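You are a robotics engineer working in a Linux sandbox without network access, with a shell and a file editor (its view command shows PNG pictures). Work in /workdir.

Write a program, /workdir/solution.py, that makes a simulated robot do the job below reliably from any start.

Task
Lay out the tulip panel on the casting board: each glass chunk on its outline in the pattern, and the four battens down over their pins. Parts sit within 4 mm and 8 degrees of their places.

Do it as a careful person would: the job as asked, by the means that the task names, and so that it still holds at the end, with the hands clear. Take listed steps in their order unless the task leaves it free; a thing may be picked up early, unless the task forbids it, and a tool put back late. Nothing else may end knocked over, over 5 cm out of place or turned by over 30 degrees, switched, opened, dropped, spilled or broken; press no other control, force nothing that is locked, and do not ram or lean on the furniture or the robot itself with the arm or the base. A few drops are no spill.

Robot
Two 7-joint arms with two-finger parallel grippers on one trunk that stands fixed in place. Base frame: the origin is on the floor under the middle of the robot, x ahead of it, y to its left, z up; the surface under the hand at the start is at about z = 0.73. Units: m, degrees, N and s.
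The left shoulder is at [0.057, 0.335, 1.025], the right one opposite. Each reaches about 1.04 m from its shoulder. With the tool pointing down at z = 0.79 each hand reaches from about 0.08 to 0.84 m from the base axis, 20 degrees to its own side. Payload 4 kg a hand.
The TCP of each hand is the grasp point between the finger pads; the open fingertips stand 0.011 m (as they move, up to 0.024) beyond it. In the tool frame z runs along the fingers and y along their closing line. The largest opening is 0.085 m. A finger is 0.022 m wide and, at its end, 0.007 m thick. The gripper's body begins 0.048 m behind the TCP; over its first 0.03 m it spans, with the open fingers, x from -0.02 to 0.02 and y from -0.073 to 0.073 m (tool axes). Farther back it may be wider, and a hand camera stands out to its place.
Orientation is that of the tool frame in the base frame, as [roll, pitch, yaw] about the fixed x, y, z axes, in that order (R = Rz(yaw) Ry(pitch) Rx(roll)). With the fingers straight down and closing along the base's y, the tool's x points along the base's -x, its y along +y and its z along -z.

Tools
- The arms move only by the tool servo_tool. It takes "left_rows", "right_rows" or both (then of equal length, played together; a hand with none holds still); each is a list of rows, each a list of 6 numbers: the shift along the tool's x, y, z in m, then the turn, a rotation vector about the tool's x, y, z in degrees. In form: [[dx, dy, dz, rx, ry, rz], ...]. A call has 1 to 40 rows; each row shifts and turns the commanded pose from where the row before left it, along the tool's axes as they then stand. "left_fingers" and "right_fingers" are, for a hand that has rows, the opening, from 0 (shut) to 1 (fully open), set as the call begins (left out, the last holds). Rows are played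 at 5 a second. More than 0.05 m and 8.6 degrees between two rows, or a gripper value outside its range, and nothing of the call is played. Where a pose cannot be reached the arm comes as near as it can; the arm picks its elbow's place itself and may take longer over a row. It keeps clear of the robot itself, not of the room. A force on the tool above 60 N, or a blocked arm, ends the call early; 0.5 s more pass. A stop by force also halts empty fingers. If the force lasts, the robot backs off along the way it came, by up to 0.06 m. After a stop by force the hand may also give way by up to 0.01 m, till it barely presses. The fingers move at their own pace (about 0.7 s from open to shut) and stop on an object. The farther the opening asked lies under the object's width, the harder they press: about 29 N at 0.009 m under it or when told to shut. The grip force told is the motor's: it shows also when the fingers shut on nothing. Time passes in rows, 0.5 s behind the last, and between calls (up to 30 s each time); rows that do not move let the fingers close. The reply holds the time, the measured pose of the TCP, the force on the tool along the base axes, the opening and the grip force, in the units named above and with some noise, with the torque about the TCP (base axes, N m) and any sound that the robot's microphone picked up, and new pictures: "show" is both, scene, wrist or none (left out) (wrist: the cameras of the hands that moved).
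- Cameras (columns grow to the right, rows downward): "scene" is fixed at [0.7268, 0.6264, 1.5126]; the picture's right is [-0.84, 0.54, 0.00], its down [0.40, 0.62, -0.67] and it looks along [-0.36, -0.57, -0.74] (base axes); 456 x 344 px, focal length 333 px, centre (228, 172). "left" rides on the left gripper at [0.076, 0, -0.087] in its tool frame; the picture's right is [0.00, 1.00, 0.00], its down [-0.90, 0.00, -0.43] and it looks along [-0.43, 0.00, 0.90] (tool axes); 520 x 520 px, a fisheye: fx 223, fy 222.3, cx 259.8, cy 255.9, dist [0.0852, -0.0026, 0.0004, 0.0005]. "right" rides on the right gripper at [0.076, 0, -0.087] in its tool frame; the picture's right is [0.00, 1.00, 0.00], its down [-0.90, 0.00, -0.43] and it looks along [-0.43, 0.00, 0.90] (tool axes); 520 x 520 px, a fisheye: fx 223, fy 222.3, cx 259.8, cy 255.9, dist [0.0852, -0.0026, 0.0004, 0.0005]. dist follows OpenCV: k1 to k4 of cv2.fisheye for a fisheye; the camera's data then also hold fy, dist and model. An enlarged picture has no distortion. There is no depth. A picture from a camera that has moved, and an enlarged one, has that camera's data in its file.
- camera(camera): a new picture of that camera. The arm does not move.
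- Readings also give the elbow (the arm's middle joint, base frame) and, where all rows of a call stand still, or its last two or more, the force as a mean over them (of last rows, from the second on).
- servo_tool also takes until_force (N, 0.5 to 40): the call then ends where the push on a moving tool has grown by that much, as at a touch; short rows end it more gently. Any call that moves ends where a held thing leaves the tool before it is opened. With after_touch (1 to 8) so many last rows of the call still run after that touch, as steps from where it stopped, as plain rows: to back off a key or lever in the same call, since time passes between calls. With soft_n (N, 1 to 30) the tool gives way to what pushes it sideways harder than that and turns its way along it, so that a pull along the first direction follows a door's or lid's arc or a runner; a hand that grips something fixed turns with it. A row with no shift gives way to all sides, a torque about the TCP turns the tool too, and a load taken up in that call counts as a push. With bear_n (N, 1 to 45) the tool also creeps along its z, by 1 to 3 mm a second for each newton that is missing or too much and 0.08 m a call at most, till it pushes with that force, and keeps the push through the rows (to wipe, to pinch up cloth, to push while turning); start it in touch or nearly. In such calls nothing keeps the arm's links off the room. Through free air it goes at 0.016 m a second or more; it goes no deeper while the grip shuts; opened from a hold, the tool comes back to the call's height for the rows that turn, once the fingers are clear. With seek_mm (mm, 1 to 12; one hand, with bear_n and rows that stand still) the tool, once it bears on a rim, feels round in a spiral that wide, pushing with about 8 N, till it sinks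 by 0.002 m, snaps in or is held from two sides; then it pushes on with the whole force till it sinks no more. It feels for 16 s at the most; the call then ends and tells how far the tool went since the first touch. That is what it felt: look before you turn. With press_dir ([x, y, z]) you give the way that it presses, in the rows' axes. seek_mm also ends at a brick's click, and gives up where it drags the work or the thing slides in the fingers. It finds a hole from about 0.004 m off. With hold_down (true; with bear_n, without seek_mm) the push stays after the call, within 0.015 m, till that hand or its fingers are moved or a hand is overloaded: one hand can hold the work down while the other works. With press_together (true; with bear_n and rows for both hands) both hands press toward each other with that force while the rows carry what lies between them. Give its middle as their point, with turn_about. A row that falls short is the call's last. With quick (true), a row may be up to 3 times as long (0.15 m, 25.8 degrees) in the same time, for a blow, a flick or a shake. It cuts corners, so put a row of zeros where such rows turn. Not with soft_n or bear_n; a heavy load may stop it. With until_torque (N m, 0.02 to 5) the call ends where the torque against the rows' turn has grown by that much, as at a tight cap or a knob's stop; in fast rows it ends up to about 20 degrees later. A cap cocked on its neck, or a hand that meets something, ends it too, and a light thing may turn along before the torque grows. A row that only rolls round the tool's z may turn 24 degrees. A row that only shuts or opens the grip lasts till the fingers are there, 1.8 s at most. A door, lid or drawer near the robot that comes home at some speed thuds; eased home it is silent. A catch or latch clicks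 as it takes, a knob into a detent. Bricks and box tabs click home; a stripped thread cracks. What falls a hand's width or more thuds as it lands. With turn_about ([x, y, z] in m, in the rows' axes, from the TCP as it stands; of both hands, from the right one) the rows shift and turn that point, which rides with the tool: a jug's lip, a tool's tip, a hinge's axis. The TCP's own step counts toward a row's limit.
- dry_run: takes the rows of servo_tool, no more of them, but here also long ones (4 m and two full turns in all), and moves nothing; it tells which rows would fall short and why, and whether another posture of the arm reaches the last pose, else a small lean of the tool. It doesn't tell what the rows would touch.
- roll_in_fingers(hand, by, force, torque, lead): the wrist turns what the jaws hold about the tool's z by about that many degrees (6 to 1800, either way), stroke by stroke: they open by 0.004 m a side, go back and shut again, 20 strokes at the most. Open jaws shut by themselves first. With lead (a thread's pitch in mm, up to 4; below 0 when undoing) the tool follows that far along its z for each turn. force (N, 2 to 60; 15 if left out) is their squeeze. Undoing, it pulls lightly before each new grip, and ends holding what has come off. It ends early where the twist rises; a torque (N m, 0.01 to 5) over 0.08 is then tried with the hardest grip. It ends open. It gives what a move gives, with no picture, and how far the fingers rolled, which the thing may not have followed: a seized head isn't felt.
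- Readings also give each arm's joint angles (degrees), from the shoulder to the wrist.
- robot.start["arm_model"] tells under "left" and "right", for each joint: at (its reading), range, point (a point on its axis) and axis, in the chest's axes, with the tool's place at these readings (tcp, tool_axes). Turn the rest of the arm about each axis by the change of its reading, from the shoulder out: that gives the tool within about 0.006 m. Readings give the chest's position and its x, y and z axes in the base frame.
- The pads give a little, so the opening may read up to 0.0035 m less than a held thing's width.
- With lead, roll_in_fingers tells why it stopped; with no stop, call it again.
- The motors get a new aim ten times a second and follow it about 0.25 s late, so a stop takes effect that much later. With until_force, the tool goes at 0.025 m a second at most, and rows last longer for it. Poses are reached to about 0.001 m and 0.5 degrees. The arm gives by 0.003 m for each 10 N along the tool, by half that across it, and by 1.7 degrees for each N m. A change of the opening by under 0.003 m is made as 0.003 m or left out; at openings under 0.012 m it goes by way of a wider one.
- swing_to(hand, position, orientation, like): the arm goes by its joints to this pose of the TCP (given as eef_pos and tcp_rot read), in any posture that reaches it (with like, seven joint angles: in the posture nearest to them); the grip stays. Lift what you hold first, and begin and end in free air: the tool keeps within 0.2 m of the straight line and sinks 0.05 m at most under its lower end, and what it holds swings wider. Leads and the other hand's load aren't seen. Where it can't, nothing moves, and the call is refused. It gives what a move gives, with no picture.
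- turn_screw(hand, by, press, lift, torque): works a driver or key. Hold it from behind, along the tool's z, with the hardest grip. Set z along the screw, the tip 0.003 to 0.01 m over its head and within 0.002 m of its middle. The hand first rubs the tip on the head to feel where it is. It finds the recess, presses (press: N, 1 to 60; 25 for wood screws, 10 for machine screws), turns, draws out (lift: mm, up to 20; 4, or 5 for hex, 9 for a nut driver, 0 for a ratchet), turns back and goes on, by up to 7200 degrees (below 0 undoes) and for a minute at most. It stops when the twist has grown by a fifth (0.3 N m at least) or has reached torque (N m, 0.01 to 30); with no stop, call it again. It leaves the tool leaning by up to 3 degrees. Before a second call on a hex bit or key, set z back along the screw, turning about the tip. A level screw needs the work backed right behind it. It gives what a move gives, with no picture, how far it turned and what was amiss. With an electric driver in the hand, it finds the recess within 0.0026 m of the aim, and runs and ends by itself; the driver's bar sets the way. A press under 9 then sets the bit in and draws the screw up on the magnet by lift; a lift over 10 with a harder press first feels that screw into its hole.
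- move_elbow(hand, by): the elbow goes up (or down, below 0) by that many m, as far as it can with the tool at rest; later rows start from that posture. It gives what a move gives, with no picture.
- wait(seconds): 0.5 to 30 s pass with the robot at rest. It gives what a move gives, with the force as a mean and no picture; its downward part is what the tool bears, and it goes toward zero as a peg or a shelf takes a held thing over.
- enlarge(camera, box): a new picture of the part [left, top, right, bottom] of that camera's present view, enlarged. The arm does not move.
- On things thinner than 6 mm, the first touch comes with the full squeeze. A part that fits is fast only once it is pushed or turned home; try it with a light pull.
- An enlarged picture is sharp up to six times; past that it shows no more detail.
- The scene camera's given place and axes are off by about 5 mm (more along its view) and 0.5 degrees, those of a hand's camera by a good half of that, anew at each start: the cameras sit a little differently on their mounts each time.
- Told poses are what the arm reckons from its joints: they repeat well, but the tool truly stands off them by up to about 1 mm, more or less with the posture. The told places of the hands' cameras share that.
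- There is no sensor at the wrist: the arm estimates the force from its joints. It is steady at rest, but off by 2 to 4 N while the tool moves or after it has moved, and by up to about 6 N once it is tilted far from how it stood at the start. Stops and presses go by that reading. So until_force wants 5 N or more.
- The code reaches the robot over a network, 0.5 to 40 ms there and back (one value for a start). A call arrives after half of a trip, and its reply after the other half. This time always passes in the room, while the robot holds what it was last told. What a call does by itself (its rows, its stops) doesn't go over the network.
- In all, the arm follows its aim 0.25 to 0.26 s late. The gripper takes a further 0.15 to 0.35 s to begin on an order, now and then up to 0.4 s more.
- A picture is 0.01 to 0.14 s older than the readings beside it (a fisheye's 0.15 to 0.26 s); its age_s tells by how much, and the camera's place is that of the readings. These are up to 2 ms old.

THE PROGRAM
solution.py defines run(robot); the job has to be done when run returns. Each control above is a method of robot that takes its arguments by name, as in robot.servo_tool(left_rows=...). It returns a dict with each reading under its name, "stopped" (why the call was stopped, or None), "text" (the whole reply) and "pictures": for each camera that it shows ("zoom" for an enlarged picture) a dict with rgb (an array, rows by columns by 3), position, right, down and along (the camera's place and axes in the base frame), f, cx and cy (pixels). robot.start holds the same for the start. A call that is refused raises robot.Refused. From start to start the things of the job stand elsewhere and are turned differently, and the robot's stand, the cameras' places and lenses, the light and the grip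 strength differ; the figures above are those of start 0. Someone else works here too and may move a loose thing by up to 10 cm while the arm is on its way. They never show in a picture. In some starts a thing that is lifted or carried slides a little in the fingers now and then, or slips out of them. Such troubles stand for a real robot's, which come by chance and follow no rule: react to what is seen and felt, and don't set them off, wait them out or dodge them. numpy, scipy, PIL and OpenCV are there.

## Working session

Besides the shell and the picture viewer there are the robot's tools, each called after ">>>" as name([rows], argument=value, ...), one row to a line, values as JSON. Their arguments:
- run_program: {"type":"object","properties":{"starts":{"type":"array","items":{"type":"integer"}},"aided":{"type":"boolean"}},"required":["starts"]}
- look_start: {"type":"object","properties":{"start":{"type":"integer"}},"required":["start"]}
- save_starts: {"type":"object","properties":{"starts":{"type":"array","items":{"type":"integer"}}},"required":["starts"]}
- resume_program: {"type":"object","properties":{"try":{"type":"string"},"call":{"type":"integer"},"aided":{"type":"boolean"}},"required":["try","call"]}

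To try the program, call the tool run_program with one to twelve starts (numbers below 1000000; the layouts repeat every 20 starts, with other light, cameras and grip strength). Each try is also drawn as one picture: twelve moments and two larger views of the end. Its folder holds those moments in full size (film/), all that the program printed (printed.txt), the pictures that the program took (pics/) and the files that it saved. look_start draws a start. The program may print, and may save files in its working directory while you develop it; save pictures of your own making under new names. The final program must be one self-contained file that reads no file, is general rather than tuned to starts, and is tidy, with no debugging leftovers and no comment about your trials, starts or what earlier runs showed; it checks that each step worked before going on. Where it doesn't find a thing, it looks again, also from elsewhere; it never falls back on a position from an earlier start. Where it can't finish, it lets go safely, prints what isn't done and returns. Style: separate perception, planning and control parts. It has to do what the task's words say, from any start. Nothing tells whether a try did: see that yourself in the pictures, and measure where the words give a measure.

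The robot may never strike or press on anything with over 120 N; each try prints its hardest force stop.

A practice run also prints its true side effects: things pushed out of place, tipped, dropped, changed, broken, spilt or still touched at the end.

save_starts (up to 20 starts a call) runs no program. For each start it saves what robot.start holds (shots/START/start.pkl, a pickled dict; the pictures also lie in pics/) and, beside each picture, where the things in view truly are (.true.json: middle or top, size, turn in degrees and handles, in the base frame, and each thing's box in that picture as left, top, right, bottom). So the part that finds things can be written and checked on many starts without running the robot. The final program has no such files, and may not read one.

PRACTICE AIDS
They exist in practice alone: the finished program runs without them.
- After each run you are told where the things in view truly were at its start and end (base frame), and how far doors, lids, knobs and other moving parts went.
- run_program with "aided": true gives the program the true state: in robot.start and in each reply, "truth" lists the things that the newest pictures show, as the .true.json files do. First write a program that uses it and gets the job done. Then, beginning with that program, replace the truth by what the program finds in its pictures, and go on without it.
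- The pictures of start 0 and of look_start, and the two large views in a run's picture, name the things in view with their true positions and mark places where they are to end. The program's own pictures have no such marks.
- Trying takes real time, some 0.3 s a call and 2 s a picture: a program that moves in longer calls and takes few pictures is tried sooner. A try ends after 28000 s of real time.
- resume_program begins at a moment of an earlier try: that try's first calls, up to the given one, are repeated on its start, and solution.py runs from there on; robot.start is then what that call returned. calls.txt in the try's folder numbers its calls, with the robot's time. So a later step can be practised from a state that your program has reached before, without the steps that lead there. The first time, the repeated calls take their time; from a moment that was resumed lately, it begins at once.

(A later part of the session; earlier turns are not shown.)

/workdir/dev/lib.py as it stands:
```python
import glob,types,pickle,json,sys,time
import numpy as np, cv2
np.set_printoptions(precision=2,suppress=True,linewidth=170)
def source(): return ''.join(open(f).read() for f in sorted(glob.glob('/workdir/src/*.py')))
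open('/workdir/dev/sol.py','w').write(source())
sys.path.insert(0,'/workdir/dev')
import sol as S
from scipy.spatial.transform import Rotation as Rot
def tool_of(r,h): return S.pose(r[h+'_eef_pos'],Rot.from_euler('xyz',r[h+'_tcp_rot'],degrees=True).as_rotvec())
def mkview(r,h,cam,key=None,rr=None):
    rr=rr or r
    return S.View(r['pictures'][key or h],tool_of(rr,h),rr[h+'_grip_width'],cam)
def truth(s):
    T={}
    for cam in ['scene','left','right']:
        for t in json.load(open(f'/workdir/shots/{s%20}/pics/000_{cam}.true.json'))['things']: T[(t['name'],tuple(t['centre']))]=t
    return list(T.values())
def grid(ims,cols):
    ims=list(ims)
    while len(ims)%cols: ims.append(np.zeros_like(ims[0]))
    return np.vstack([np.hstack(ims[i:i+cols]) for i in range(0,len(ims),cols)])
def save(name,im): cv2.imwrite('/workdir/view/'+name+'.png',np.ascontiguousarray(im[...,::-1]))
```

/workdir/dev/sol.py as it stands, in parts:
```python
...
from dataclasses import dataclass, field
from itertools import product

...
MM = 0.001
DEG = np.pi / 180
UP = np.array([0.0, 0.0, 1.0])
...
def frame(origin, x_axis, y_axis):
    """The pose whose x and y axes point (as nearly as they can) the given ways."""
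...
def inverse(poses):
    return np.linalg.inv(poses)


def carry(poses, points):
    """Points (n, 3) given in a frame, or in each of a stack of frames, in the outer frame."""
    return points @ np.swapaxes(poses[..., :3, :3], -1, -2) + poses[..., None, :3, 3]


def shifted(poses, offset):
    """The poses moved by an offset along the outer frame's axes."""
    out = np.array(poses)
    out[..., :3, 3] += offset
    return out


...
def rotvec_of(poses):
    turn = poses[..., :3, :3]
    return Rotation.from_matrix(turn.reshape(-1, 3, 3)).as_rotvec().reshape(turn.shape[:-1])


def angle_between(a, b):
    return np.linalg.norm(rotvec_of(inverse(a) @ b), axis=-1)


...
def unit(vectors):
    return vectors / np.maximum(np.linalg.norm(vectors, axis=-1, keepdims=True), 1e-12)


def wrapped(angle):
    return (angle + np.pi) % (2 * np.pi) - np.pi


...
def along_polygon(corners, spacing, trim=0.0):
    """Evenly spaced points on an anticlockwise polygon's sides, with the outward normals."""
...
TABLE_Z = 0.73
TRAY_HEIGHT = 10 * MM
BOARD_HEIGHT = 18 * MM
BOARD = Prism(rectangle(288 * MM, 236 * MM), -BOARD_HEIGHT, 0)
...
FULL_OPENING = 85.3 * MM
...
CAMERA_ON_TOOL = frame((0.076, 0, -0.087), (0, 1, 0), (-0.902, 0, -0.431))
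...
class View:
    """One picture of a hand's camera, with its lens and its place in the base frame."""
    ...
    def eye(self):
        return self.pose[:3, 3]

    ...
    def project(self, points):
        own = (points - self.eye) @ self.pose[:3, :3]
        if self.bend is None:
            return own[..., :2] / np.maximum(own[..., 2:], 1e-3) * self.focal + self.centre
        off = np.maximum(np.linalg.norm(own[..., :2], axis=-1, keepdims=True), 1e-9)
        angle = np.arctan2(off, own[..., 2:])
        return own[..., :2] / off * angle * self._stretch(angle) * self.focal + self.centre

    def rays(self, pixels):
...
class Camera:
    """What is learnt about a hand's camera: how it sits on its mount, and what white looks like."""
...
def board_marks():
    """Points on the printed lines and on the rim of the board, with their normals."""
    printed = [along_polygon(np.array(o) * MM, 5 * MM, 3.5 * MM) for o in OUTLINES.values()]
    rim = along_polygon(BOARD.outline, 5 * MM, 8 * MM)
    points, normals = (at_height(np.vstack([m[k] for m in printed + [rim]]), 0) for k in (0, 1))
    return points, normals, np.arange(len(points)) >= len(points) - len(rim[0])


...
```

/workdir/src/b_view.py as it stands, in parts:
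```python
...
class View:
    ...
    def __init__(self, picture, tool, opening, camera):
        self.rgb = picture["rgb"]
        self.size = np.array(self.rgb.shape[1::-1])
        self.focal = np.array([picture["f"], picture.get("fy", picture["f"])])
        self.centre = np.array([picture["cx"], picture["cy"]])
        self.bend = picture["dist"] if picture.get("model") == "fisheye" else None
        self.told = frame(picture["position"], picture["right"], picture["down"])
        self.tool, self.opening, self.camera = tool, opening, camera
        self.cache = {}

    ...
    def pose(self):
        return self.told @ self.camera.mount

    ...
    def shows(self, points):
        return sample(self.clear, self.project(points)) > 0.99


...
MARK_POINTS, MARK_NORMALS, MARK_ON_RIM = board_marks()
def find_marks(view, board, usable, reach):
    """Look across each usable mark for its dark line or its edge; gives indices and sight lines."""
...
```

```bash
cd /workdir; cat > dev/t_conv.py <<'E'
from lib import *
L=pickle.load(open('/workdir/runs/005_start0/log.pkl','rb'))
for i,(t,r) in enumerate(L):
    if t in('boardzoom','chunkzoom'):
        h='left' if 'left' in L[i-1][1]['pictures'] else 'right'
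        cam=S.Camera(); a=mkview(L[i-1][1],h,cam); z=mkview(r,h,cam,'zoom',L[i-1][1])
        u,v=np.meshgrid(np.arange(520.),np.arange(520.))
        uv=a.project(z.eye+z.rays(np.dstack([u,v])))
        w=cv2.remap(a.rgb,uv.astype(np.float32),None,cv2.INTER_CUBIC)
        g1=cv2.GaussianBlur(w.mean(2).astype(np.float32),(0,0),1.5); g2=cv2.GaussianBlur(z.rgb.mean(2).astype(np.float32),(0,0),2)
        M=np.eye(2,3,dtype=np.float32)
        cc,M=cv2.findTransformECC(g1[20:-20,20:-20],g2[20:-20,20:-20],M,cv2.MOTION_AFFINE,(3,100,1e-6))
        c=M@[240,240,1]-[240,240]
        print(t,h,'f',z.focal[0].round(0),z.centre,'shift(zoom px)',c,'raw px',c*223/z.focal[0],'scale',(np.diag(M[:,:2])-1)*1000,'pose diff',(z.eye-a.eye)*1000,np.degrees(S.rotvec_of(S.inverse(a.told)@z.told)),L[i-1][1]['pictures'][h].get('age_s'))
print({k:v for k,v in L[2][1]['pictures']['zoom'].items() if k!='rgb'}, L[2][1]['text'])
print({k:v for k,v in L[1][1]['pictures']['right'].items() if k!='rgb'})
E
python dev/t_conv.py
```

```text
boardzoom right f 348.0 [259.4 259.6] shift(zoom px) [0.76 1.01] raw px [0.49 0.65] scale [0.52 0.  ] pose diff [0. 0. 0.] [-0.01  0.01 -0.  ] 0.211
boardzoom right f 347.0 [261.8 259.6] shift(zoom px) [0.47 0.28] raw px [0.3  0.18] scale [-1.49 -1.74] pose diff [0. 0. 0.] [ 0.03 -0.   -0.  ] 0.209
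boardzoom right f 346.0 [264.1 259.6] shift(zoom px) [0.01 0.85] raw px [0.01 0.55] scale [-0.18 -0.34] pose diff [-0.2  0.1 -0.1] [ 0.01  0.01 -0.02] 0.225
boardzoom right f 348.0 [259.4 259.6] shift(zoom px) [0.54 0.53] raw px [0.35 0.34] scale [-1.2 -1.2] pose diff [ 0.   0.  -0.1] [-0.01  0.   -0.01] 0.222
boardzoom right f 347.0 [261.7 257.2] shift(zoom px) [0.19 0.7 ] raw px [0.13 0.45] scale [-1.1  -2.24] pose diff [0. 0. 0.] [-0.   -0.02  0.02] 0.198
boardzoom right f 348.0 [259.4 261.9] shift(zoom px) [0.17 0.74] raw px [0.11 0.48] scale [-1.53 -2.08] pose diff [ 0.  -0.1  0. ] [ 0.01  0.02 -0.  ] 0.228
boardzoom right f 347.0 [261.8 259.6] shift(zoom px) [0.5  0.38] raw px [0.32 0.24] scale [-0.14 -0.52] pose diff [0. 0. 0.] [-0. -0.  0.] 0.214
boardzoom right f 347.0 [261.8 259.6] shift(zoom px) [0.77 0.49] raw px [0.5  0.32] scale [0.18 0.64] pose diff [ 0.  -0.1  0.2] [0.01 0.01 0.02] 0.216
boardzoom right f 347.0 [261.8 261.9] shift(zoom px) [0.56 0.51] raw px [0.36 0.33] scale [-1.19 -0.31] pose diff [-0.1  0.   0. ] [ 0.   -0.01 -0.  ] 0.226
boardzoom right f 605.0 [262.4 259.5] shift(zoom px) [0.93 1.56] raw px [0.34 0.58] scale [-0.95 -0.82] pose diff [0. 0. 0.] [-0.01 -0.01  0.01] 0.203
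boardzoom right f 605.0 [259.2 259.5] shift(zoom px) [1.38 1.23] raw px [0.51 0.45] scale [-1.05 -1.85] pose diff [ 0.   0.1 -0.1] [-0.01 -0.    0.  ] 0.215
boardzoom right f 605.0 [262.4 259.5] shift(zoom px) [1.28 0.9 ] raw px [0.47 0.33] scale [-1.33 -2.25] pose diff [0.  0.1 0. ] [ 0.01 -0.01 -0.01] 0.203
boardzoom right f 605.0 [262.4 256.3] shift(zoom px) [0.87 1.84] raw px [0.32 0.68] scale [-1.41 -1.19] pose diff [0.1 0.  0. ] [ 0.    0.01 -0.  ] 0.214
chunkzoom left f 784.0 [259.  255.4] shift(zoom px) [1.45 1.85] raw px [0.41 0.53] scale [3.79 2.05] pose diff [0. 0. 0.] [-0. -0.  0.] 0.217
chunkzoom left f 784.0 [259.  255.4] shift(zoom px) [1.97 1.41] raw px [0.56 0.4 ] scale [2.06 0.5 ] pose diff [0.  0.1 0. ] [ 0.   -0.02  0.  ] 0.208
chunkzoom left f 784.0 [259.  255.4] shift(zoom px) [1.73 1.59] raw px [0.49 0.45] scale [ 4.48 -0.05] pose diff [-0.1 -0.1  0.1] [-0.01  0.    0.01] 0.22
chunkzoom left f 784.0 [259.  255.4] shift(zoom px) [1.27 1.87] raw px [0.36 0.53] scale [ 6.03 -0.1 ] pose diff [0. 0. 0.] [-0.    0.01  0.  ] 0.221
chunkzoom left f 784.0 [259.  251.7] shift(zoom px) [2.   2.34] raw px [0.57 0.67] scale [1.61 1.53] pose diff [0. 0. 0.] [-0.01 -0.   -0.01] 0.212
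boardzoom left f 347.0 [261.7 257.2] shift(zoom px) [0.73 0.48] raw px [0.47 0.31] scale [-1.7  -1.45] pose diff [0.  0.1 0. ] [ 0.    0.   -0.01] 0.222
boardzoom left f 348.0 [259.2 257.2] shift(zoom px) [0.75 0.53] raw px [0.48 0.34] scale [-1.42 -1.78] pose diff [0.1 0.  0. ] [0.01 0.   0.  ] 0.2
boardzoom left f 347.0 [257.  259.6] shift(zoom px) [0.62 0.48] raw px [0.4  0.31] scale [-1.51 -1.11] pose diff [0. 0. 0.] [ 0.    0.01 -0.  ] 0.2
boardzoom left f 347.0 [257.  261.9] shift(zoom px) [0.5  0.73] raw px [0.32 0.47] scale [-0.8  -0.22] pose diff [-0.1  0.   0. ] [0.01 0.   0.  ] 0.221
boardzoom left f 347.0 [257.  261.9] shift(zoom px) [1.06 0.86] raw px [0.68 0.55] scale [-0.99 -1.26] pose diff [ 0.2 -0.1  0. ] [ 0.   -0.   -0.02] 0.213
boardzoom left f 346.0 [254.6 261.9] shift(zoom px) [0.54 0.66] raw px [0.35 0.42] scale [-1.46 -1.08] pose diff [0. 0. 0.] [ 0. -0.  0.] 0.215
boardzoom left f 346.0 [254.6 261.9] shift(zoom px) [0.5  0.72] raw px [0.33 0.46] scale [-1.3  -1.17] pose diff [0. 0. 0.] [ 0.   -0.01  0.  ] 0.217
boardzoom left f 347.0 [257.  257.2] shift(zoom px) [0.5  0.62] raw px [0.32 0.4 ] scale [-1.09 -0.87] pose diff [0. 0. 0.] [-0.01 -0.   -0.01] 0.219
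boardzoom left f 347.0 [261.8 259.6] shift(zoom px) [0.4  0.34] raw px [0.25 0.22] scale [-1.08 -0.43] pose diff [0.  0.1 0. ] [-0.   -0.    0.01] 0.229Traceback (most recent call last):
  File "/workdir/dev/t_conv.py", line 15, in <module>
    print({k:v for k,v in L[2][1]['pictures']['zoom'].items() if k!='rgb'}, L[2][1]['text'])
                          ~~~~~~~~~~~~~~~~~~~^^^^^^^^
KeyError: 'zoom'
```

```bash
cd /workdir; python - <<'E'
import re
s=open('src/b_view.py').read()
s=s.replace('''        self.centre = np.array([picture["cx"], picture["cy"]])
        self.bend = picture["dist"] if picture.get("model") == "fisheye" else None
''','''        self.bend = picture["dist"] if picture.get("model") == "fisheye" else None
        # The fisheye's centre is counted from the picture's corner, not from its first pixel.
        self.centre = np.array([picture["cx"], picture["cy"]]) - (0 if self.bend is None else 0.5)
''')
open('src/b_view.py','w').write(s)
E
cat > dev/t_bias.py <<'E'
from lib import *
L=pickle.load(open('/workdir/runs/005_start0/log.pkl','rb'))
views,poses=pickle.load(open('/workdir/dev/ba.pkl','rb'))
k=0
for i,(t,r) in enumerate(L):
    if t=='boardzoom':
        h='left' if 'left' in L[i-1][1]['pictures'] else 'right'
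        cam=S.Camera()
        P=np.eye(4); P[:3,3],P[:3,:3]=poses[k]; k+=1
        out=[]
        for v in (mkview(r,h,cam,'zoom',L[i-1][1]),mkview(L[i-1][1],h,cam)):
            B=v.pose@S.inverse(P)
            eye=P[:3,3]
            us=v.shows(S.carry(B,S.MARK_POINTS))&(~S.MARK_ON_RIM|(((S.MARK_POINTS-eye)*S.MARK_NORMALS).sum(1)>0))
            idx,rays=S.find_marks(v,B,us,0.0015)
            w=rays@B[:3,:3]; hits=eye-w*eye[2]/w[:,2:]
            m=((hits-S.MARK_POINTS[idx])*S.MARK_NORMALS[idx]).sum(1)*1000
            rim=S.MARK_ON_RIM[idx]
            f=lambda x:(len(x),round(float(np.median(x)),2),round(float(np.median(abs(x-np.median(x)))),2)) if len(x) else None
            out+=[int((us&~S.MARK_ON_RIM).sum()),f(m[~rim]),f(m[rim])]
        print(h,eye,out)
E
python dev/t_bias.py
```

```text
right [-0.    0.    0.26] [288, (286, -0.04, 0.09), (167, -0.76, 0.05), 288, (274, -0.15, 0.15), (130, -0.93, 0.21)]
right [ 0.01 -0.11  0.23] [301, (293, -0.04, 0.09), (166, -0.84, 0.26), 298, (276, -0.12, 0.27), (165, -0.4, 0.25)]
right [-0.06 -0.04  0.25] [301, (301, -0.03, 0.09), (165, -0.72, 0.09), 301, (288, -0.07, 0.42), (146, -0.5, 0.34)]
right [-0.06  0.03  0.25] [300, (299, -0.04, 0.1), (165, -0.78, 0.1), 300, (284, -0.11, 0.25), (147, -0.81, 0.34)]
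right [-0.    0.07  0.25] [292, (292, -0.01, 0.12), (167, -0.77, 0.22), 292, (274, -0.09, 0.31), (165, -0.57, 0.34)]
right [0.06 0.03 0.25] [298, (298, -0.0, 0.12), (165, -0.69, 0.12), 298, (283, 0.13, 0.44), (144, -0.29, 0.48)]
right [-0.01  0.08  0.18] [278, (277, 0.0, 0.09), (85, -1.19, 0.16), 278, (267, 0.01, 0.24), (168, -0.6, 0.25)]
right [-0.08 -0.01  0.18] [294, (294, -0.01, 0.07), (94, -1.02, 0.09), 294, (282, -0.03, 0.18), (121, -1.07, 0.13)]
right [-0.05 -0.07  0.2 ] [306, (306, -0.01, 0.06), (116, -1.05, 0.23), 306, (297, -0.05, 0.16), (152, -0.73, 0.09)]
right [-0.07 -0.05  0.2 ] [123, (121, -0.03, 0.04), (41, -0.82, 0.07), 195, (188, -0.12, 0.1), (99, -0.75, 0.12)]
right [-0.06  0.06  0.2 ] [122, (120, 0.02, 0.06), (37, -0.69, 0.03), 306, (296, -0.13, 0.15), (130, -0.87, 0.24)]
right [0.06 0.06 0.2 ] [113, (100, 0.07, 0.06), (49, -0.53, 0.05), 306, (299, -0.07, 0.13), (134, -0.89, 0.39)]
right [ 0.07 -0.05  0.2 ] [114, (113, 0.03, 0.05), (49, -0.71, 0.09), 178, (171, -0.09, 0.21), (98, -0.42, 0.18)]
left [-0.   -0.    0.25] [286, (284, -0.08, 0.1), (166, -0.71, 0.07), 285, (268, -0.18, 0.19), (125, -0.71, 0.17)]
left [ 0.01 -0.11  0.23] [296, (291, -0.08, 0.11), (166, -0.78, 0.41), 294, (241, -0.18, 0.19), (161, -0.47, 0.32)]
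left [-0.06 -0.04  0.24] [300, (297, -0.09, 0.09), (160, -0.69, 0.11), 299, (273, -0.11, 0.23), (143, -0.65, 0.15)]
left [-0.07 -0.01  0.24] [306, (305, -0.09, 0.1), (163, -0.75, 0.08), 306, (270, -0.15, 0.2), (116, -0.77, 0.18)]
left [-0.07 -0.01  0.24] [306, (305, -0.08, 0.11), (162, -0.76, 0.07), 306, (275, -0.13, 0.2), (115, -0.73, 0.11)]
left [-0.07 -0.01  0.24] [306, (305, -0.07, 0.11), (161, -0.74, 0.07), 306, (277, -0.15, 0.21), (115, -0.76, 0.18)]
left [-0.07 -0.01  0.24] [306, (305, -0.07, 0.1), (161, -0.76, 0.08), 306, (275, -0.15, 0.21), (114, -0.75, 0.11)]
left [-0.09 -0.    0.18] [294, (290, -0.04, 0.08), (92, -1.02, 0.05), 294, (276, -0.04, 0.18), (118, -0.87, 0.21)]
left [-0.06 -0.08  0.19] [306, (306, -0.05, 0.06), (117, -1.0, 0.27), 306, (290, -0.01, 0.23), (148, -0.75, 0.18)]
```

```bash
cd /workdir; df -h . | tail -1; python - <<'E'
import pickle,numpy as np
np.set_printoptions(precision=3,suppress=True,linewidth=170)
d=pickle.load(open('shots/0/start.pkl','rb'))
for h in ('left','right'):
    print(h)
    for k,v in d['arm_model'][h].items(): print(k,np.array(v))
print([k for k in d])
for s in range(20):
    d=pickle.load(open(f'shots/{s}/start.pkl','rb'))
    print(s,d['left_eef_pos'],d['left_joint angles'],d['right_eef_pos'],d['right_joint angles'],d['chest position'])
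L=pickle.load(open('/workdir/runs/007_start0/log.pkl','rb'))
print([t for t,r in L])
print(L[3][1]['text'])
E
cat solution.py
```

```text
/dev/vda        252G  1.7G   80G   2% /
left
at [-28.74  19.28 -66.54  89.17  17.87  83.24 141.39]
range [[-175.  175.]
 [-126.  126.]
 [-175.  175.]
 [   2.  145.]
 [-175.  175.]
 [-117.  117.]
 [-175.  175.]]
point [[ 0.06   0.33  -0.128]
 [ 0.057  0.335  0.   ]
 [ 0.115  0.374  0.199]
 [ 0.172  0.402  0.399]
 [ 0.33   0.268  0.377]
 [ 0.412  0.202  0.364]
 [ 0.412  0.202  0.197]]
axis [[ 0.     0.    -1.   ]
 [-0.481  0.877  0.   ]
 [ 0.289  0.159  0.944]
 [ 0.568  0.765 -0.303]
 [ 0.775 -0.621 -0.118]
 [ 0.626  0.78   0.002]
 [ 0.001  0.002 -1.   ]]
slides [False False False False False False False]
tcp [0.413 0.202 0.054]
tool_axes [[-1.     0.002 -0.001]
 [ 0.002  1.     0.002]
 [ 0.001  0.002 -1.   ]]
right
at [  9.65  34.66 -30.17  69.38  16.85  80.2  141.86]
range [[-175.  175.]
 [-126.  126.]
 [-175.  175.]
 [   2.  145.]
 [-175.  175.]
 [-117.  117.]
 [-175.  175.]]
point [[ 0.06  -0.33  -0.128]
 [ 0.061 -0.335  0.   ]
 [ 0.18  -0.322  0.173]
 [ 0.294 -0.296  0.348]
 [ 0.452 -0.165  0.314]
 [ 0.534 -0.1    0.296]
 [ 0.534 -0.1    0.129]]
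axis [[ 0.     0.     1.   ]
 [-0.168  0.986  0.   ]
 [-0.561 -0.095 -0.823]
 [-0.552  0.783  0.286]
 [-0.775 -0.609  0.171]
 [-0.618  0.786  0.   ]
 [ 0.     0.     1.   ]]
slides [False False False False False False False]
tcp [ 0.534 -0.1   -0.013]
tool_axes [[-1. -0.  0.]
 [-0.  1.  0.]
 [-0.  0. -1.]]
['stopped', 'text', 'time', 'left_eef_pos', 'left_tcp_rot', 'left_ft_force', 'left_torque', 'left_grip_width', 'left_gripper_force', 'left_joint angles', 'left_elbow', 'right_eef_pos', 'right_tcp_rot', 'right_ft_force', 'right_torque', 'right_grip_width', 'right_gripper_force', 'right_joint angles', 'right_elbow', 'chest position', 'chest axes', 'pictures', 'arm_model']
0 [0.4125, 0.2025, 1.0793] [-28.7, 19.3, -66.5, 89.2, 17.9, 83.2, 141.4] [0.534, -0.0998, 1.0114] [9.7, 34.7, -30.2, 69.4, 16.9, 80.2, 141.9] [-0.0, -0.0002, 1.0247]
1 [0.4681, 0.4178, 1.0256] [22.2, 19.5, 47.7, 92.4, -14.9, 74.6, -152.1] [0.3754, -0.0278, 1.0042] [41.8, 19.7, -2.5, 90.3, 0.9, 70.0, 135.5] [0.0001, 0.0001, 1.0247]
2 [0.4868, 0.2419, 1.0463] [-15.5, 22.5, -40.0, 83.9, 14.5, 78.8, 154.9] [0.4522, -0.0851, 1.0408] [19.2, 22.9, -19.2, 80.1, 7.5, 78.2, 141.5] [0.0001, -0.0001, 1.0248]
3 [0.4849, 0.4077, 1.0615] [16.2, 18.7, 37.9, 84.4, -11.5, 80.9, -158.0] [0.3765, 0.0048, 0.9968] [46.0, 23.0, -0.5, 86.6, 0.2, 70.3, 133.3] [-0.0, 0.0, 1.0247]
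4 [0.4821, 0.2514, 1.005] [-30.2, 32.7, -65.7, 90.2, 30.3, 77.0, 140.9] [0.4393, -0.1363, 1.0657] [-0.8, 20.4, -40.0, 82.9, 13.1, 81.4, 140.6] [-0.0001, 0.0001, 1.0246]
5 [0.4913, 0.2324, 1.0431] [-17.6, 25.3, -46.5, 83.0, 18.4, 79.6, 150.5] [0.5194, -0.1598, 0.9912] [-3.3, 32.5, -39.7, 80.2, 20.9, 74.7, 142.6] [-0.0002, 0.0001, 1.0248]
6 [0.5062, 0.3177, 1.0303] [-38.6, 35.9, -70.6, 83.7, 33.8, 83.9, 148.1] [0.4536, -0.0769, 1.0316] [20.2, 24.0, -19.1, 80.1, 7.8, 77.3, 140.5] [0.0001, -0.0001, 1.025]
7 [0.5233, 0.1473, 0.9809] [0.0, 33.3, -36.4, 79.8, 20.0, 73.3, 142.3] [0.4869, -0.2416, 1.0166] [-26.1, 30.2, -59.9, 87.6, 26.5, 77.4, 143.7] [-0.0001, -0.0, 1.0247]
8 [0.4511, 0.3034, 1.0583] [-46.6, 39.2, -92.0, 89.6, 39.3, 91.5, 135.3] [0.5308, -0.1168, 0.9891] [5.0, 35.0, -34.8, 74.7, 19.7, 76.2, 140.5] [0.0001, -0.0, 1.025]
9 [0.5602, 0.3868, 0.9988] [13.2, 30.5, 33.3, 78.3, -16.7, 76.1, -159.6] [0.534, -0.1029, 1.0087] [7.3, 35.4, -34.3, 70.1, 19.4, 80.1, 140.1] [-0.0001, -0.0001, 1.025]
10 [0.4404, 0.1326, 1.0815] [6.7, 18.6, -29.4, 80.1, 9.0, 83.7, 144.1] [0.4712, -0.2715, 1.0707] [-37.6, 32.5, -77.5, 83.5, 31.4, 88.7, 141.6] [-0.0, -0.0001, 1.0248]
11 [0.4507, 0.3045, 1.0744] [-44.9, 25.9, -73.8, 87.2, 25.0, 85.4, 150.7] [0.3754, -0.0259, 1.079] [44.4, 17.4, 0.8, 79.6, -0.3, 83.1, 136.5] [-0.0, -0.0001, 1.0247]
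12 [0.55, 0.3001, 0.9932] [-21.2, 33.3, -42.1, 79.7, 22.4, 75.5, 158.3] [0.4403, -0.133, 1.0811] [5.2, 18.8, -31.7, 80.2, 9.9, 83.6, 143.3] [0.0003, -0.0002, 1.0249]
13 [0.483, 0.2478, 1.0337] [-26.6, 28.2, -58.9, 86.2, 24.3, 79.5, 146.3] [0.4354, -0.1479, 1.0674] [-2.0, 18.8, -38.9, 84.3, 11.9, 80.9, 142.8] [0.0001, 0.0, 1.0246]
14 [0.4905, 0.2343, 1.0049] [-29.1, 38.6, -73.5, 87.9, 37.3, 81.5, 133.3] [0.5229, -0.1487, 1.0147] [-0.8, 32.1, -38.4, 75.6, 19.6, 78.9, 143.2] [-0.0, 0.0001, 1.0249]
15 [0.4963, 0.2217, 0.9864] [-26.5, 40.7, -72.4, 88.5, 39.2, 79.8, 130.9] [0.5137, -0.1772, 1.0065] [-9.5, 32.4, -47.4, 80.5, 23.9, 77.3, 141.4] [-0.0, 0.0002, 1.0248]
16 [0.488, 0.2387, 1.0439] [-18.9, 24.7, -46.8, 83.7, 18.0, 79.5, 151.5] [0.4492, -0.0984, 1.0603] [13.9, 21.9, -25.2, 78.8, 9.2, 81.3, 141.1] [0.0002, -0.0, 1.0248]
17 [0.504, 0.2021, 0.9828] [-11.4, 30.2, -43.3, 86.9, 21.4, 71.3, 145.1] [0.4868, -0.2412, 1.0645] [-28.3, 31.0, -67.5, 80.7, 28.5, 86.8, 142.2] [0.0001, 0.0002, 1.025]
18 [0.4597, 0.2906, 1.0513] [-40.7, 28.2, -71.8, 88.7, 26.9, 82.6, 147.4] [0.5305, -0.1165, 0.991] [4.6, 35.1, -35.4, 74.5, 20.0, 76.5, 140.4] [0.0, 0.0001, 1.0249]
19 [0.4829, 0.2491, 1.0727] [-25.9, 25.9, -57.8, 80.6, 21.8, 85.2, 149.0] [0.5109, -0.1851, 1.0495] [-9.7, 29.6, -46.6, 75.7, 21.2, 83.4, 144.6] [-0.0001, -0.0001, 1.0247]
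['start', 'move', 'move', 'move', 'board', 'move', 'move', 'move', 'table', 'move', 'move', 'move', 'gap1.5', 'move', 'move', 'move', 'gap3.5', 'move', 'move', 'move', 'gap5.5', 'move', 'move', 'move', 'gap7.5', 'move', 'move', 'move', 'move', 'held', 'z', 'move', 'move', 'move', 'move', 'move', 'move', 'move', 'move', 'held', 'z', 'move', 'held', 'z', 'move', 'move', 'held', 'z']
time: 5.1
left_eef_pos: [0.4125, 0.2025, 1.0793]
left_tcp_rot: [179.9, 0.1, 179.9]
left_ft_force: [0.1, 0.1, -0.1]
left_torque: [-0.03, 0.02, -0.03]
left_grip_width: 0.0853
left_gripper_force: 0.1
left_joint angles: [-28.8, 19.3, -66.5, 89.2, 17.8, 83.2, 141.4]
left_elbow: [0.1722, 0.4019, 1.424]
right_eef_pos: [0.5237, -0.0765, 0.7788]
right_tcp_rot: [-179.8, 0.1, 86.0]
right_ft_force: [0.0, 1.0, 0.6]
right_torque: [0.0, -0.1, 0.07]
right_grip_width: 0.0257
right_gripper_force: 0.1
right_joint angles: [25.7, 47.3, -4.7, 88.1, 4.8, 45.0, 53.7]
right_elbow: [0.3401, -0.2011, 1.3109]
right joints allow a turn about the tool's z of: [280.0, -160.0]
chest position: [-0.0, -0.0002, 1.0247]
chest axes: [[1.0, 0.0, 0.0], [0.0, 1.0, 0.0], [0.0, 0.0, 1.0]]
import sys
sys.path.insert(0,'/workdir/dev')
from ex import *
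def run(robot):
  e=Ex(robot); move,over,zoom=e.move,e.over,e.zoom
  try:
    M=Rot.from_euler('z',-93.8,degrees=True); B=np.array([0.429,-0.07,0])
    R=down(-93.8)
    move('right',B+M.apply([0,0.10,0.80]),R,right_fingers=0.3,hold=3)
    w=e.r['right_grip_width']
    for name,y,z0 in [('board',0.095,0.778),('table',0.18,0.760)]+[('gap%g'%g,0.118+g/1000+0.0075+w/2,0.778) for g in (1.5,3.5,5.5,7.5)]:
        P=B+M.apply([0,y,0])
        move('right',P+[0,0,0.79],R); move('right',P+[0,0,z0],R)
        r=move('right',P+[0,0,0.745],R,step=0.001,until_force=5,tag=name)
        print('##',name,r['right_eef_pos'],r['right_ft_force'],r['stopped'])
        move('right',P+[0,0,0.79],R)
    # a grip on a batten: width reading, release steps
    P=np.array([0.425,-0.321,0]); R=down(-2)
    move('right',P+[0,0,0.85],R,right_fingers=0.4); move('right',P+[0,0,0.776],R,step=0.01)
    r=move('right',P+[0,0,0.776],R,right_fingers=0.0); print(r['text'])
    r=move('right',P+[0,0,0.82],R,show='wrist',hold=2,tag='held'); print(r['text'])
    e.keep('z',robot.enlarge(camera='right',box=[160,120,360,320]))
    move('right',P+[0,0,0.7765],R,step=0.01)
    for f in (0.25,0.29,0.33):
        r=move('right',P+[0,0,0.7765],R,right_fingers=f); print(f,r['right_grip_width'],r['right_gripper_force'])
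    move('right',P+[0,0,0.9],R)
    P=np.array([0.317,0.21,0]); R=down(-6)
    move('left',P+[0,0,0.85],R,left_fingers=0.4); move('left',P+[0,0,0.776],R,step=0.01)
    r=move('left',P+[0,0,0.776],R,left_fingers=0.0); print(r['left_grip_width'])
    r=move('left',P+[0,0,0.83],R,show='wrist',hold=2,tag='held')
    e.keep('z',robot.enlarge(camera='left',box=[170,170,350,350]))
    move('right',[0.45,-0.45,1.0],down(0))
    P=B+M.apply([0,-0.0405,0]); R=down(-3.8)
    r=move('left',P+[0,0,0.83],R,show='wrist',hold=2,tag='held')
    e.keep('z',robot.enlarge(camera='left',box=[170,170,350,350]))
    move('left',P+[0,0,0.784],R,step=0.01); move('left',P+[0,0,0.784],R,left_fingers=0.3)
    r=move('left',P+[0,0,0.83],R,show='wrist',hold=2,tag='held')
    e.keep('z',robot.enlarge(camera='left',box=[170,170,350,350]))
  finally: e.save()
```

```bash
cd /workdir; python - <<'E'
import sys; sys.path.insert(0,'dev')
from lib import *
L=pickle.load(open('/workdir/runs/005_start0/log.pkl','rb'))
z=[r['pictures']['zoom']['rgb'] for t,r in L if t=='boardzoom']
M=pickle.load(open('/workdir/runs/007_start0/log.pkl','rb'))
h=[list(r['pictures'].values())[0]['rgb'] for t,r in M if t in('held','z')]
save('a',grid([z[0],z[7],h[0],h[4],h[5],h[7]],3))
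E
```

```text
(no output)
```

View /workdir/view/a.png

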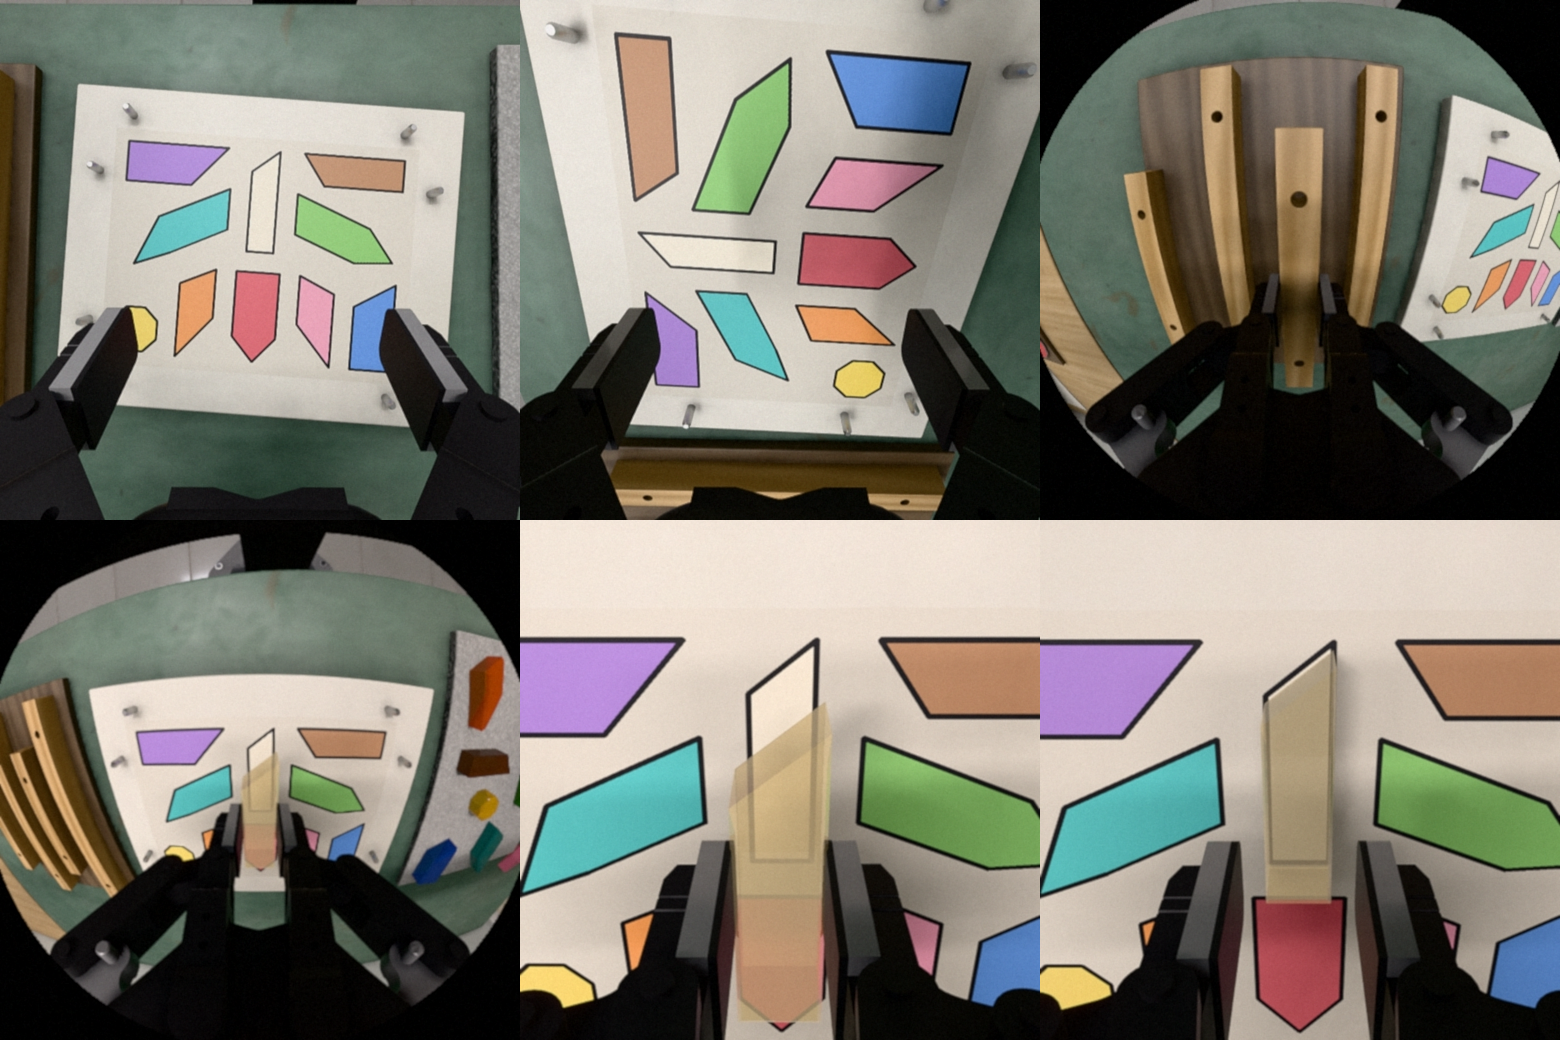

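```bash
cd /workdir; cat > src/d_motion.py <<'E'


# ======================================================================================
# Planning
# ======================================================================================

# ---- Ways for the arms ----------------------------------------------------------------

POINTING_DOWN = pose(rotvec=(0, np.pi, 0))
EASY_POSTURE = np.array([0, 25, 0, 90, 0, 65, 0]) * DEG
JOINT_MARGINS = np.array([5, 5, 5, 5, 5, 5, 6]) * DEG
LEAST_ELBOW_BEND = 24 * DEG


def heading_and_lean(tool):
    """Split a tool's orientation into a turn about the vertical and a lean that turns with it."""
    turn = Rotation.from_matrix((tool @ POINTING_DOWN.T)[:3, :3])
    heading = wrapped(2 * np.arctan2(*turn.as_quat()[2:]))
    return heading, (Rotation.from_rotvec(-UP * heading) * turn).as_rotvec()


def route(start, goal, step=40 * MM, long_way=False):
    """The tool's poses, row by row, on a straight way. A part that is level at both ends stays so."""
    (heading, lean), (goal_heading, goal_lean) = heading_and_lean(start), heading_and_lean(goal)
    twist = wrapped(goal_heading - heading)
    if long_way:
        twist -= np.copysign(2 * np.pi, twist)
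    shift = goal[:3, 3] - start[:3, 3]
    turn = abs(twist) + np.linalg.norm(goal_lean - lean)
    count = int(max(np.linalg.norm(shift) / step, turn / (8 * DEG))) + 1
    share = np.arange(1, count + 1)[:, None] / count
    return (pose(start[:3, 3] + share * shift, UP * (heading + share * twist))
            @ pose(rotvec=lean + share * (goal_lean - lean)) @ POINTING_DOWN)


def viewpoint(target, heading, distance):
    """The upright tool's pose from which its camera looks straight at the target."""
    tool = pose(rotvec=UP * heading) @ POINTING_DOWN
    return shifted(tool, target - carry(tool @ CAMERA_ON_TOOL, UP[None] * distance)[0])


class Chain:
    """An arm's joints, for foreseeing what the robot's controller will do with them."""

    def __init__(self, model, chest):
        self.modelled_at = np.radians(model["at"])
        self.points = carry(chest, np.array(model["point"]))
        self.axes = unit(np.array(model["axis"])) @ chest[:3, :3].T
        self.tool = chest @ frame(model["tcp"], *model["tool_axes"][:2])
        self.least, self.most = np.radians(model["range"]).T + [JOINT_MARGINS, -JOINT_MARGINS]
        self.least[3] = LEAST_ELBOW_BEND
        self.shoulder, elbow, wrist = self.points[1:6:2]
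        self.hand_length = np.linalg.norm(self.tool[:3, 3] - wrist)
        self.arm_length = np.linalg.norm(elbow - self.shoulder) + np.linalg.norm(wrist - elbow)
        self.easy_tool = self.forward(EASY_POSTURE)[0]

    def forward(self, joints):
        """The tool's pose and its Jacobian."""
        turns = pose(rotvec=self.axes * (joints - self.modelled_at)[:, None])
        turns[:, :3, 3] = self.points - np.einsum("nij,nj->ni", turns[:, :3, :3], self.points)
        links = np.array(list(accumulate(turns, np.matmul)))
        tool = links[-1] @ self.tool
        axes = np.einsum("nij,nj->ni", links[:, :3, :3], self.axes)
        points = np.einsum("nij,nj->ni", links[:, :3, :3], self.points) + links[:, :3, 3]
        return tool, np.hstack([np.cross(axes, tool[:3, 3] - points), axes]).T

    def follow(self, joints, path):
        """The posture after the path, by least joint motion; None where a joint would run out."""
        least, most = np.minimum(self.least, joints - DEG), np.maximum(self.most, joints + DEG)
        for goal in [*path, path[-1], path[-1]]:
            tool, jacobian = self.forward(joints)
            error = np.r_[goal[:3, 3] - tool[:3, 3], rotvec_of(goal @ inverse(tool))]
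            joints = joints + np.linalg.pinv(jacobian) @ error
            if (joints < least).any() or (joints > most).any():
                return None
        return joints if np.linalg.norm(error) < 2 * MM else None

    def posture_for(self, *goals):
        """An easy posture at the last of the tool poses, by way of the others; or None."""
        wrists = np.array([goal[:3, 3] - self.hand_length * goal[:3, 2] for goal in goals])
        if np.linalg.norm(wrists - self.shoulder, axis=1).max() > self.arm_length:
            return None
        legs = [route(a, b, 60 * MM) for a, b in zip([self.easy_tool, *goals], goals)]
        return self.follow(EASY_POSTURE, np.vstack(legs))

    def way_to(self, joints, start, goal):
        """The path that leaves the arm least strained, turning either way round; or None."""
        ways = []
        for long_way in (False, True):
            path = route(start, goal, long_way=long_way)
            ends = self.follow(joints, path)
            if ends is not None and abs(ends[2]) < 85 * DEG:
                ways.append((len(path) * 2 * DEG + abs(ends[2]) + 0.2 * abs(ends[6]), path))
        return min(ways, key=lambda way: way[0])[1] if ways else None
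E
cat > src/f_control.py <<'E'


# ======================================================================================
# Control
# ======================================================================================

class Trouble(Exception):
    """A step did not go as planned. The job answers by looking again and planning anew."""


class Hand:
    """One arm with its gripper and its camera."""

    SWING_HEIGHT = TABLE_Z + 0.22

    def __init__(self, robot, name):
        self.robot, self.name = robot, name
        start = robot.start
        chest = frame(start["chest position"], *start["chest axes"][:2])
        self.chain = Chain(start["arm_model"][name], chest)
        self.camera = Camera()
        self.side = 1 if name == "left" else -1
        self._read(start)

    def _read(self, reply):
        turn = Rotation.from_euler("xyz", reply[f"{self.name}_tcp_rot"], degrees=True)
        self.tool = pose(reply[f"{self.name}_eef_pos"], turn.as_rotvec())
        self.joints = np.radians(reply[f"{self.name}_joint angles"])
        self.width = reply[f"{self.name}_grip_width"]

    def is_at(self, goal, within=3 * MM):
        return (np.linalg.norm(goal[:3, 3] - self.tool[:3, 3]) < within
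                and angle_between(goal, self.tool) < 2 * DEG)

    def play(self, path, opening=None, **options):
        """Send the tool along the poses; gives the reason if the robot stopped early."""
        steps = inverse(np.array([self.tool, *path[:-1]])) @ path
        rows = np.hstack([steps[:, :3, 3], rotvec_of(steps) / DEG]).round(6).tolist()
        if opening is not None:
            options[f"{self.name}_fingers"] = float(np.clip(opening / FULL_OPENING, 0, 1))
        for first in range(0, len(rows), 40):
            reply = self.robot.servo_tool(**{f"{self.name}_rows": rows[first:first + 40]}, **options)
            self._read(reply)
            if reply["stopped"]:
                return reply["stopped"]
        return None

    def open_to(self, opening):
        self.play([self.tool], opening)

    def travel(self, goal, opening=None):
        """Go to the goal through free air, and come to rest there."""
        path = self.chain.way_to(self.joints, self.tool, goal)
        if path is not None:
            stopped = self.play([*path, goal], opening)
            if self.is_at(goal):
                return
            if stopped and not self.is_short(stopped):
                raise Trouble(f"the {self.name} hand was stopped: {stopped}")
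        self._swing(goal)
        stopped = self.play([*route(self.tool, goal), goal], opening)
        if not self.is_at(goal):
            raise Trouble(f"the {self.name} hand did not get there: {stopped}")

    @staticmethod
    def is_short(stopped):
        return "short" in stopped

    def _swing(self, goal):
        """Rise, and take an easy posture high above the goal."""
        start, end = (shifted(tool, UP * max(0, self.SWING_HEIGHT - tool[2, 3]))
                      for tool in (self.tool, goal))
        posture = self.chain.posture_for(goal, end)
        if posture is None:
            raise Trouble(f"the {self.name} hand can't reach that far")
        self.play(route(self.tool, start))
        turn = Rotation.from_matrix(end[:3, :3]).as_euler("xyz", degrees=True)
        try:
            self._read(self.robot.swing_to(hand=self.name, position=end[:3, 3].tolist(),
                                           orientation=turn.tolist(),
                                           like=np.degrees(posture).tolist()))
        except self.robot.Refused as refusal:
            raise Trouble(f"the {self.name} arm can't swing there: {refusal}") from None

    def rest(self):
        """Withdraw to the arm's own side, clear of the work and of the other arm."""
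        heading = heading_and_lean(self.tool)[0]
        place = pose((0.38, 0.52 * self.side, TABLE_Z + 0.3), UP * heading) @ POINTING_DOWN
        if not self.is_at(place, 30 * MM):
            self.travel(place)

    def look(self, half_size=None):
        """A new picture: the middle of the camera's view enlarged, or all of it."""
        if half_size is None:
            picture = self.robot.camera(camera=self.name)["pictures"][self.name]
        else:
            part = [260 - half_size, 256 - half_size, 260 + half_size, 256 + half_size]
            picture = self.robot.enlarge(camera=self.name, box=part)["pictures"]["zoom"]
        return View(picture, self.tool, self.width, self.camera)
E
sed -i 's/from itertools import product/from itertools import accumulate, product/' src/a_model.py
python - <<'E'
s=open('/workdir/src/b_view.py').read()
s=s.replace("rim = along_polygon(BOARD.outline, 5 * MM, 8 * MM)","rim = along_polygon(BOARD.outline - np.sign(BOARD.outline) * BOARD_BEVEL, 5 * MM, 8 * MM)")
open('/workdir/src/b_view.py','w').write(s)
s=open('/workdir/src/a_model.py').read()
s=s.replace("BOARD_HEIGHT = 18 * MM","BOARD_HEIGHT, BOARD_BEVEL = 18 * MM, 0.75 * MM")
open('/workdir/src/a_model.py','w').write(s)
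E
cat > solution.py <<'E'
import sys,pickle,time
sys.path.insert(0,'/workdir/dev')
import numpy as np
import sol as S
np.set_printoptions(precision=1,suppress=True,linewidth=170)
def run(robot):
    LOG=[]; T=robot.start['truth']
    if isinstance(T,dict): T=[t for v in T.values() for t in v]
    T=list({(t['name'],tuple(t['centre'])):t for t in T}.values())
    H={h:S.Hand(robot,h) for h in S.HANDS}
    B=np.array([t for t in T if t['name']=='casting board'][0]['centre']); B[2]=0.748
    def see(h,tag,X,head,dist,half,opening=None,raw=False):
        t=time.time()
        try: h.travel(S.viewpoint(np.array(X),np.radians(head),dist),opening)
        except S.Trouble as e: print(tag,'trouble',e); return
        t1=time.time()
        LOG.append((tag,h.name,h.look(half)))
        if raw: LOG.append((tag+'raw',h.name,h.look()))
        print(tag,h.name,np.degrees(h.joints),round(t1-t,1),round(time.time()-t1,1))
    try:
        for name,other,dy in (('right','left',-0.29),('left','right',0.31)):
            h=H[name]; H[other].rest()
            for k,head in enumerate((-30,-120,-210,-300)):
                see(h,'board',B+0.04*np.array([np.cos(2.1*k),np.sin(2.1*k),0]),-head*h.side,0.24,165,raw=(k==0))
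            for head in (-300,-180,-60):
                see(h,'survey',B+[0,dy,0],-head*h.side,0.36,170)
            P=[t for t in T if ('batten' if name=='right' else 'chunk') in t['name']]
            P.sort(key=lambda t:-t['tilt']-5*('cream' in t['name'])-np.random.rand())
            for t in P[:(2 if name=='right' else 4)]:
                see(h,'close:'+t['name'],t['centre'],h.side*np.random.uniform(60,200),0.18,150 if name=='right' else 110,0.04,raw=(name=='right'))
    finally:
        pickle.dump(LOG,open('views.pkl','wb'))
E
python dev/lib.py; python - <<'E'
import sys; sys.path.insert(0,'/workdir/dev')
from lib import *
d=pickle.load(open('/workdir/shots/0/start.pkl','rb'))
class R: start=d
for h in S.HANDS:
    H=S.Hand(R,h); print(H.chain.easy_tool, H.chain.arm_length,H.chain.hand_length)
    t=time.time()
    for head in range(0,360,45):
        g=S.viewpoint(np.array([0.45,0,0.748]),np.radians(head),0.25)
        q=H.chain.posture_for(g); w=H.chain.way_to(H.joints,H.tool,g)
        print(head,None if q is None else np.degrees(q),None if w is None else (len(w),np.degrees(H.chain.follow(H.joints,w))))
    print(time.time()-t)
E
```

```text
[[ 1.    0.   -0.    0.52]
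 [ 0.   -1.    0.    0.33]
 [-0.   -0.   -1.    0.96]
 [ 0.    0.    0.    1.  ]] 0.73530500754978 0.3095003231016085
0 None (7, array([ 13.56,  43.21, -49.83,  90.78,  35.9 ,  63.16, 107.57]))
45 [ 23.8   40.44 -33.94  86.31  24.51  60.78  71.57] (8, array([ 20.86,  42.09, -39.68,  86.19,  28.91,  62.26,  68.14]))
90 [ 29.33  40.78 -23.55  81.41  17.29  61.38  33.96] (12, array([ 26.02,  42.08, -29.82,  81.25,  22.06,  62.49,  30.37]))
135 [ 32.91  40.52 -13.27  79.17   9.77  61.42  -2.75] (17, array([ 29.04,  41.5 , -20.38,  78.98,  15.12,  62.18,  -6.74]))
180 [ 36.11  38.84  -3.07  81.12   2.22  60.09 -39.58] (23, array([ 31.29,  39.48, -11.5 ,  80.88,   8.37,  60.46, -44.32]))
225 [ 40.78  36.2    6.93  86.23  -4.83  57.86 -77.56] (29, array([ 34.48,  36.39,  -3.4 ,  85.93,   2.38,  57.74, -83.46]))
270 [  48.14   33.98   17.08   91.65  -11.42   56.08 -117.38] (34, array([  39.67,   33.51,    3.8 ,   91.28,   -2.56,   55.29, -125.01]))
315 [  57.24   33.76   27.08   94.4   -17.74   56.13 -159.07] (7, array([  6.08,  47.06, -60.02,  92.25,  43.58,  66.9 , 148.73]))
0.31052422523498535
[[ 1.    0.    0.    0.52]
 [ 0.   -1.   -0.   -0.33]
 [ 0.    0.   -1.    0.96]
 [ 0.    0.    0.    1.  ]] 0.7351157553820645 0.30950008077543384
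0 [ 16.23  41.07 -44.19  90.89  31.52  61.15 111.02] (5, array([ 24.53,  36.68, -28.89,  91.23,  20.05,  57.31, 120.43]))
45 [  57.25   33.77   27.06   94.42  -17.74   56.12 -159.16] (6, array([ 15.6 ,  38.56, -39.33,  92.63,  27.49,  58.83, 161.66]))
90 [  48.15   33.98   17.07   91.68  -11.41   56.06 -117.45] (34, array([  58.64,   36.36,   34.25,   92.13,  -22.99,   58.7 , -107.49]))
135 [ 40.78  36.2    6.93  86.26  -4.83  57.84 -77.63] (29, array([ 51.01,  37.38,  23.94,  86.73, -16.63,  59.43, -67.97]))
180 [ 36.12  38.84  -3.07  81.15   2.22  60.07 -39.64] (23, array([ 45.77,  38.91,  13.57,  81.62,  -9.74,  60.62, -30.34]))
225 [ 32.91  40.52 -13.26  79.19   9.77  61.41  -2.8 ] (17, array([42.16, 39.51,  3.14, 79.66, -2.29, 60.9 ,  6.35]))
270 [ 29.33  40.78 -23.53  81.42  17.28  61.38  33.91] (12, array([38.38, 38.69, -7.43, 81.86,  5.36, 59.8 , 43.08]))
315 [ 23.81  40.45 -33.92  86.32  24.5   60.78  71.52] (6, array([ 32.61,  37.25, -18.24,  86.71,  12.88,  58.12,  80.78]))
0.28000903129577637
```

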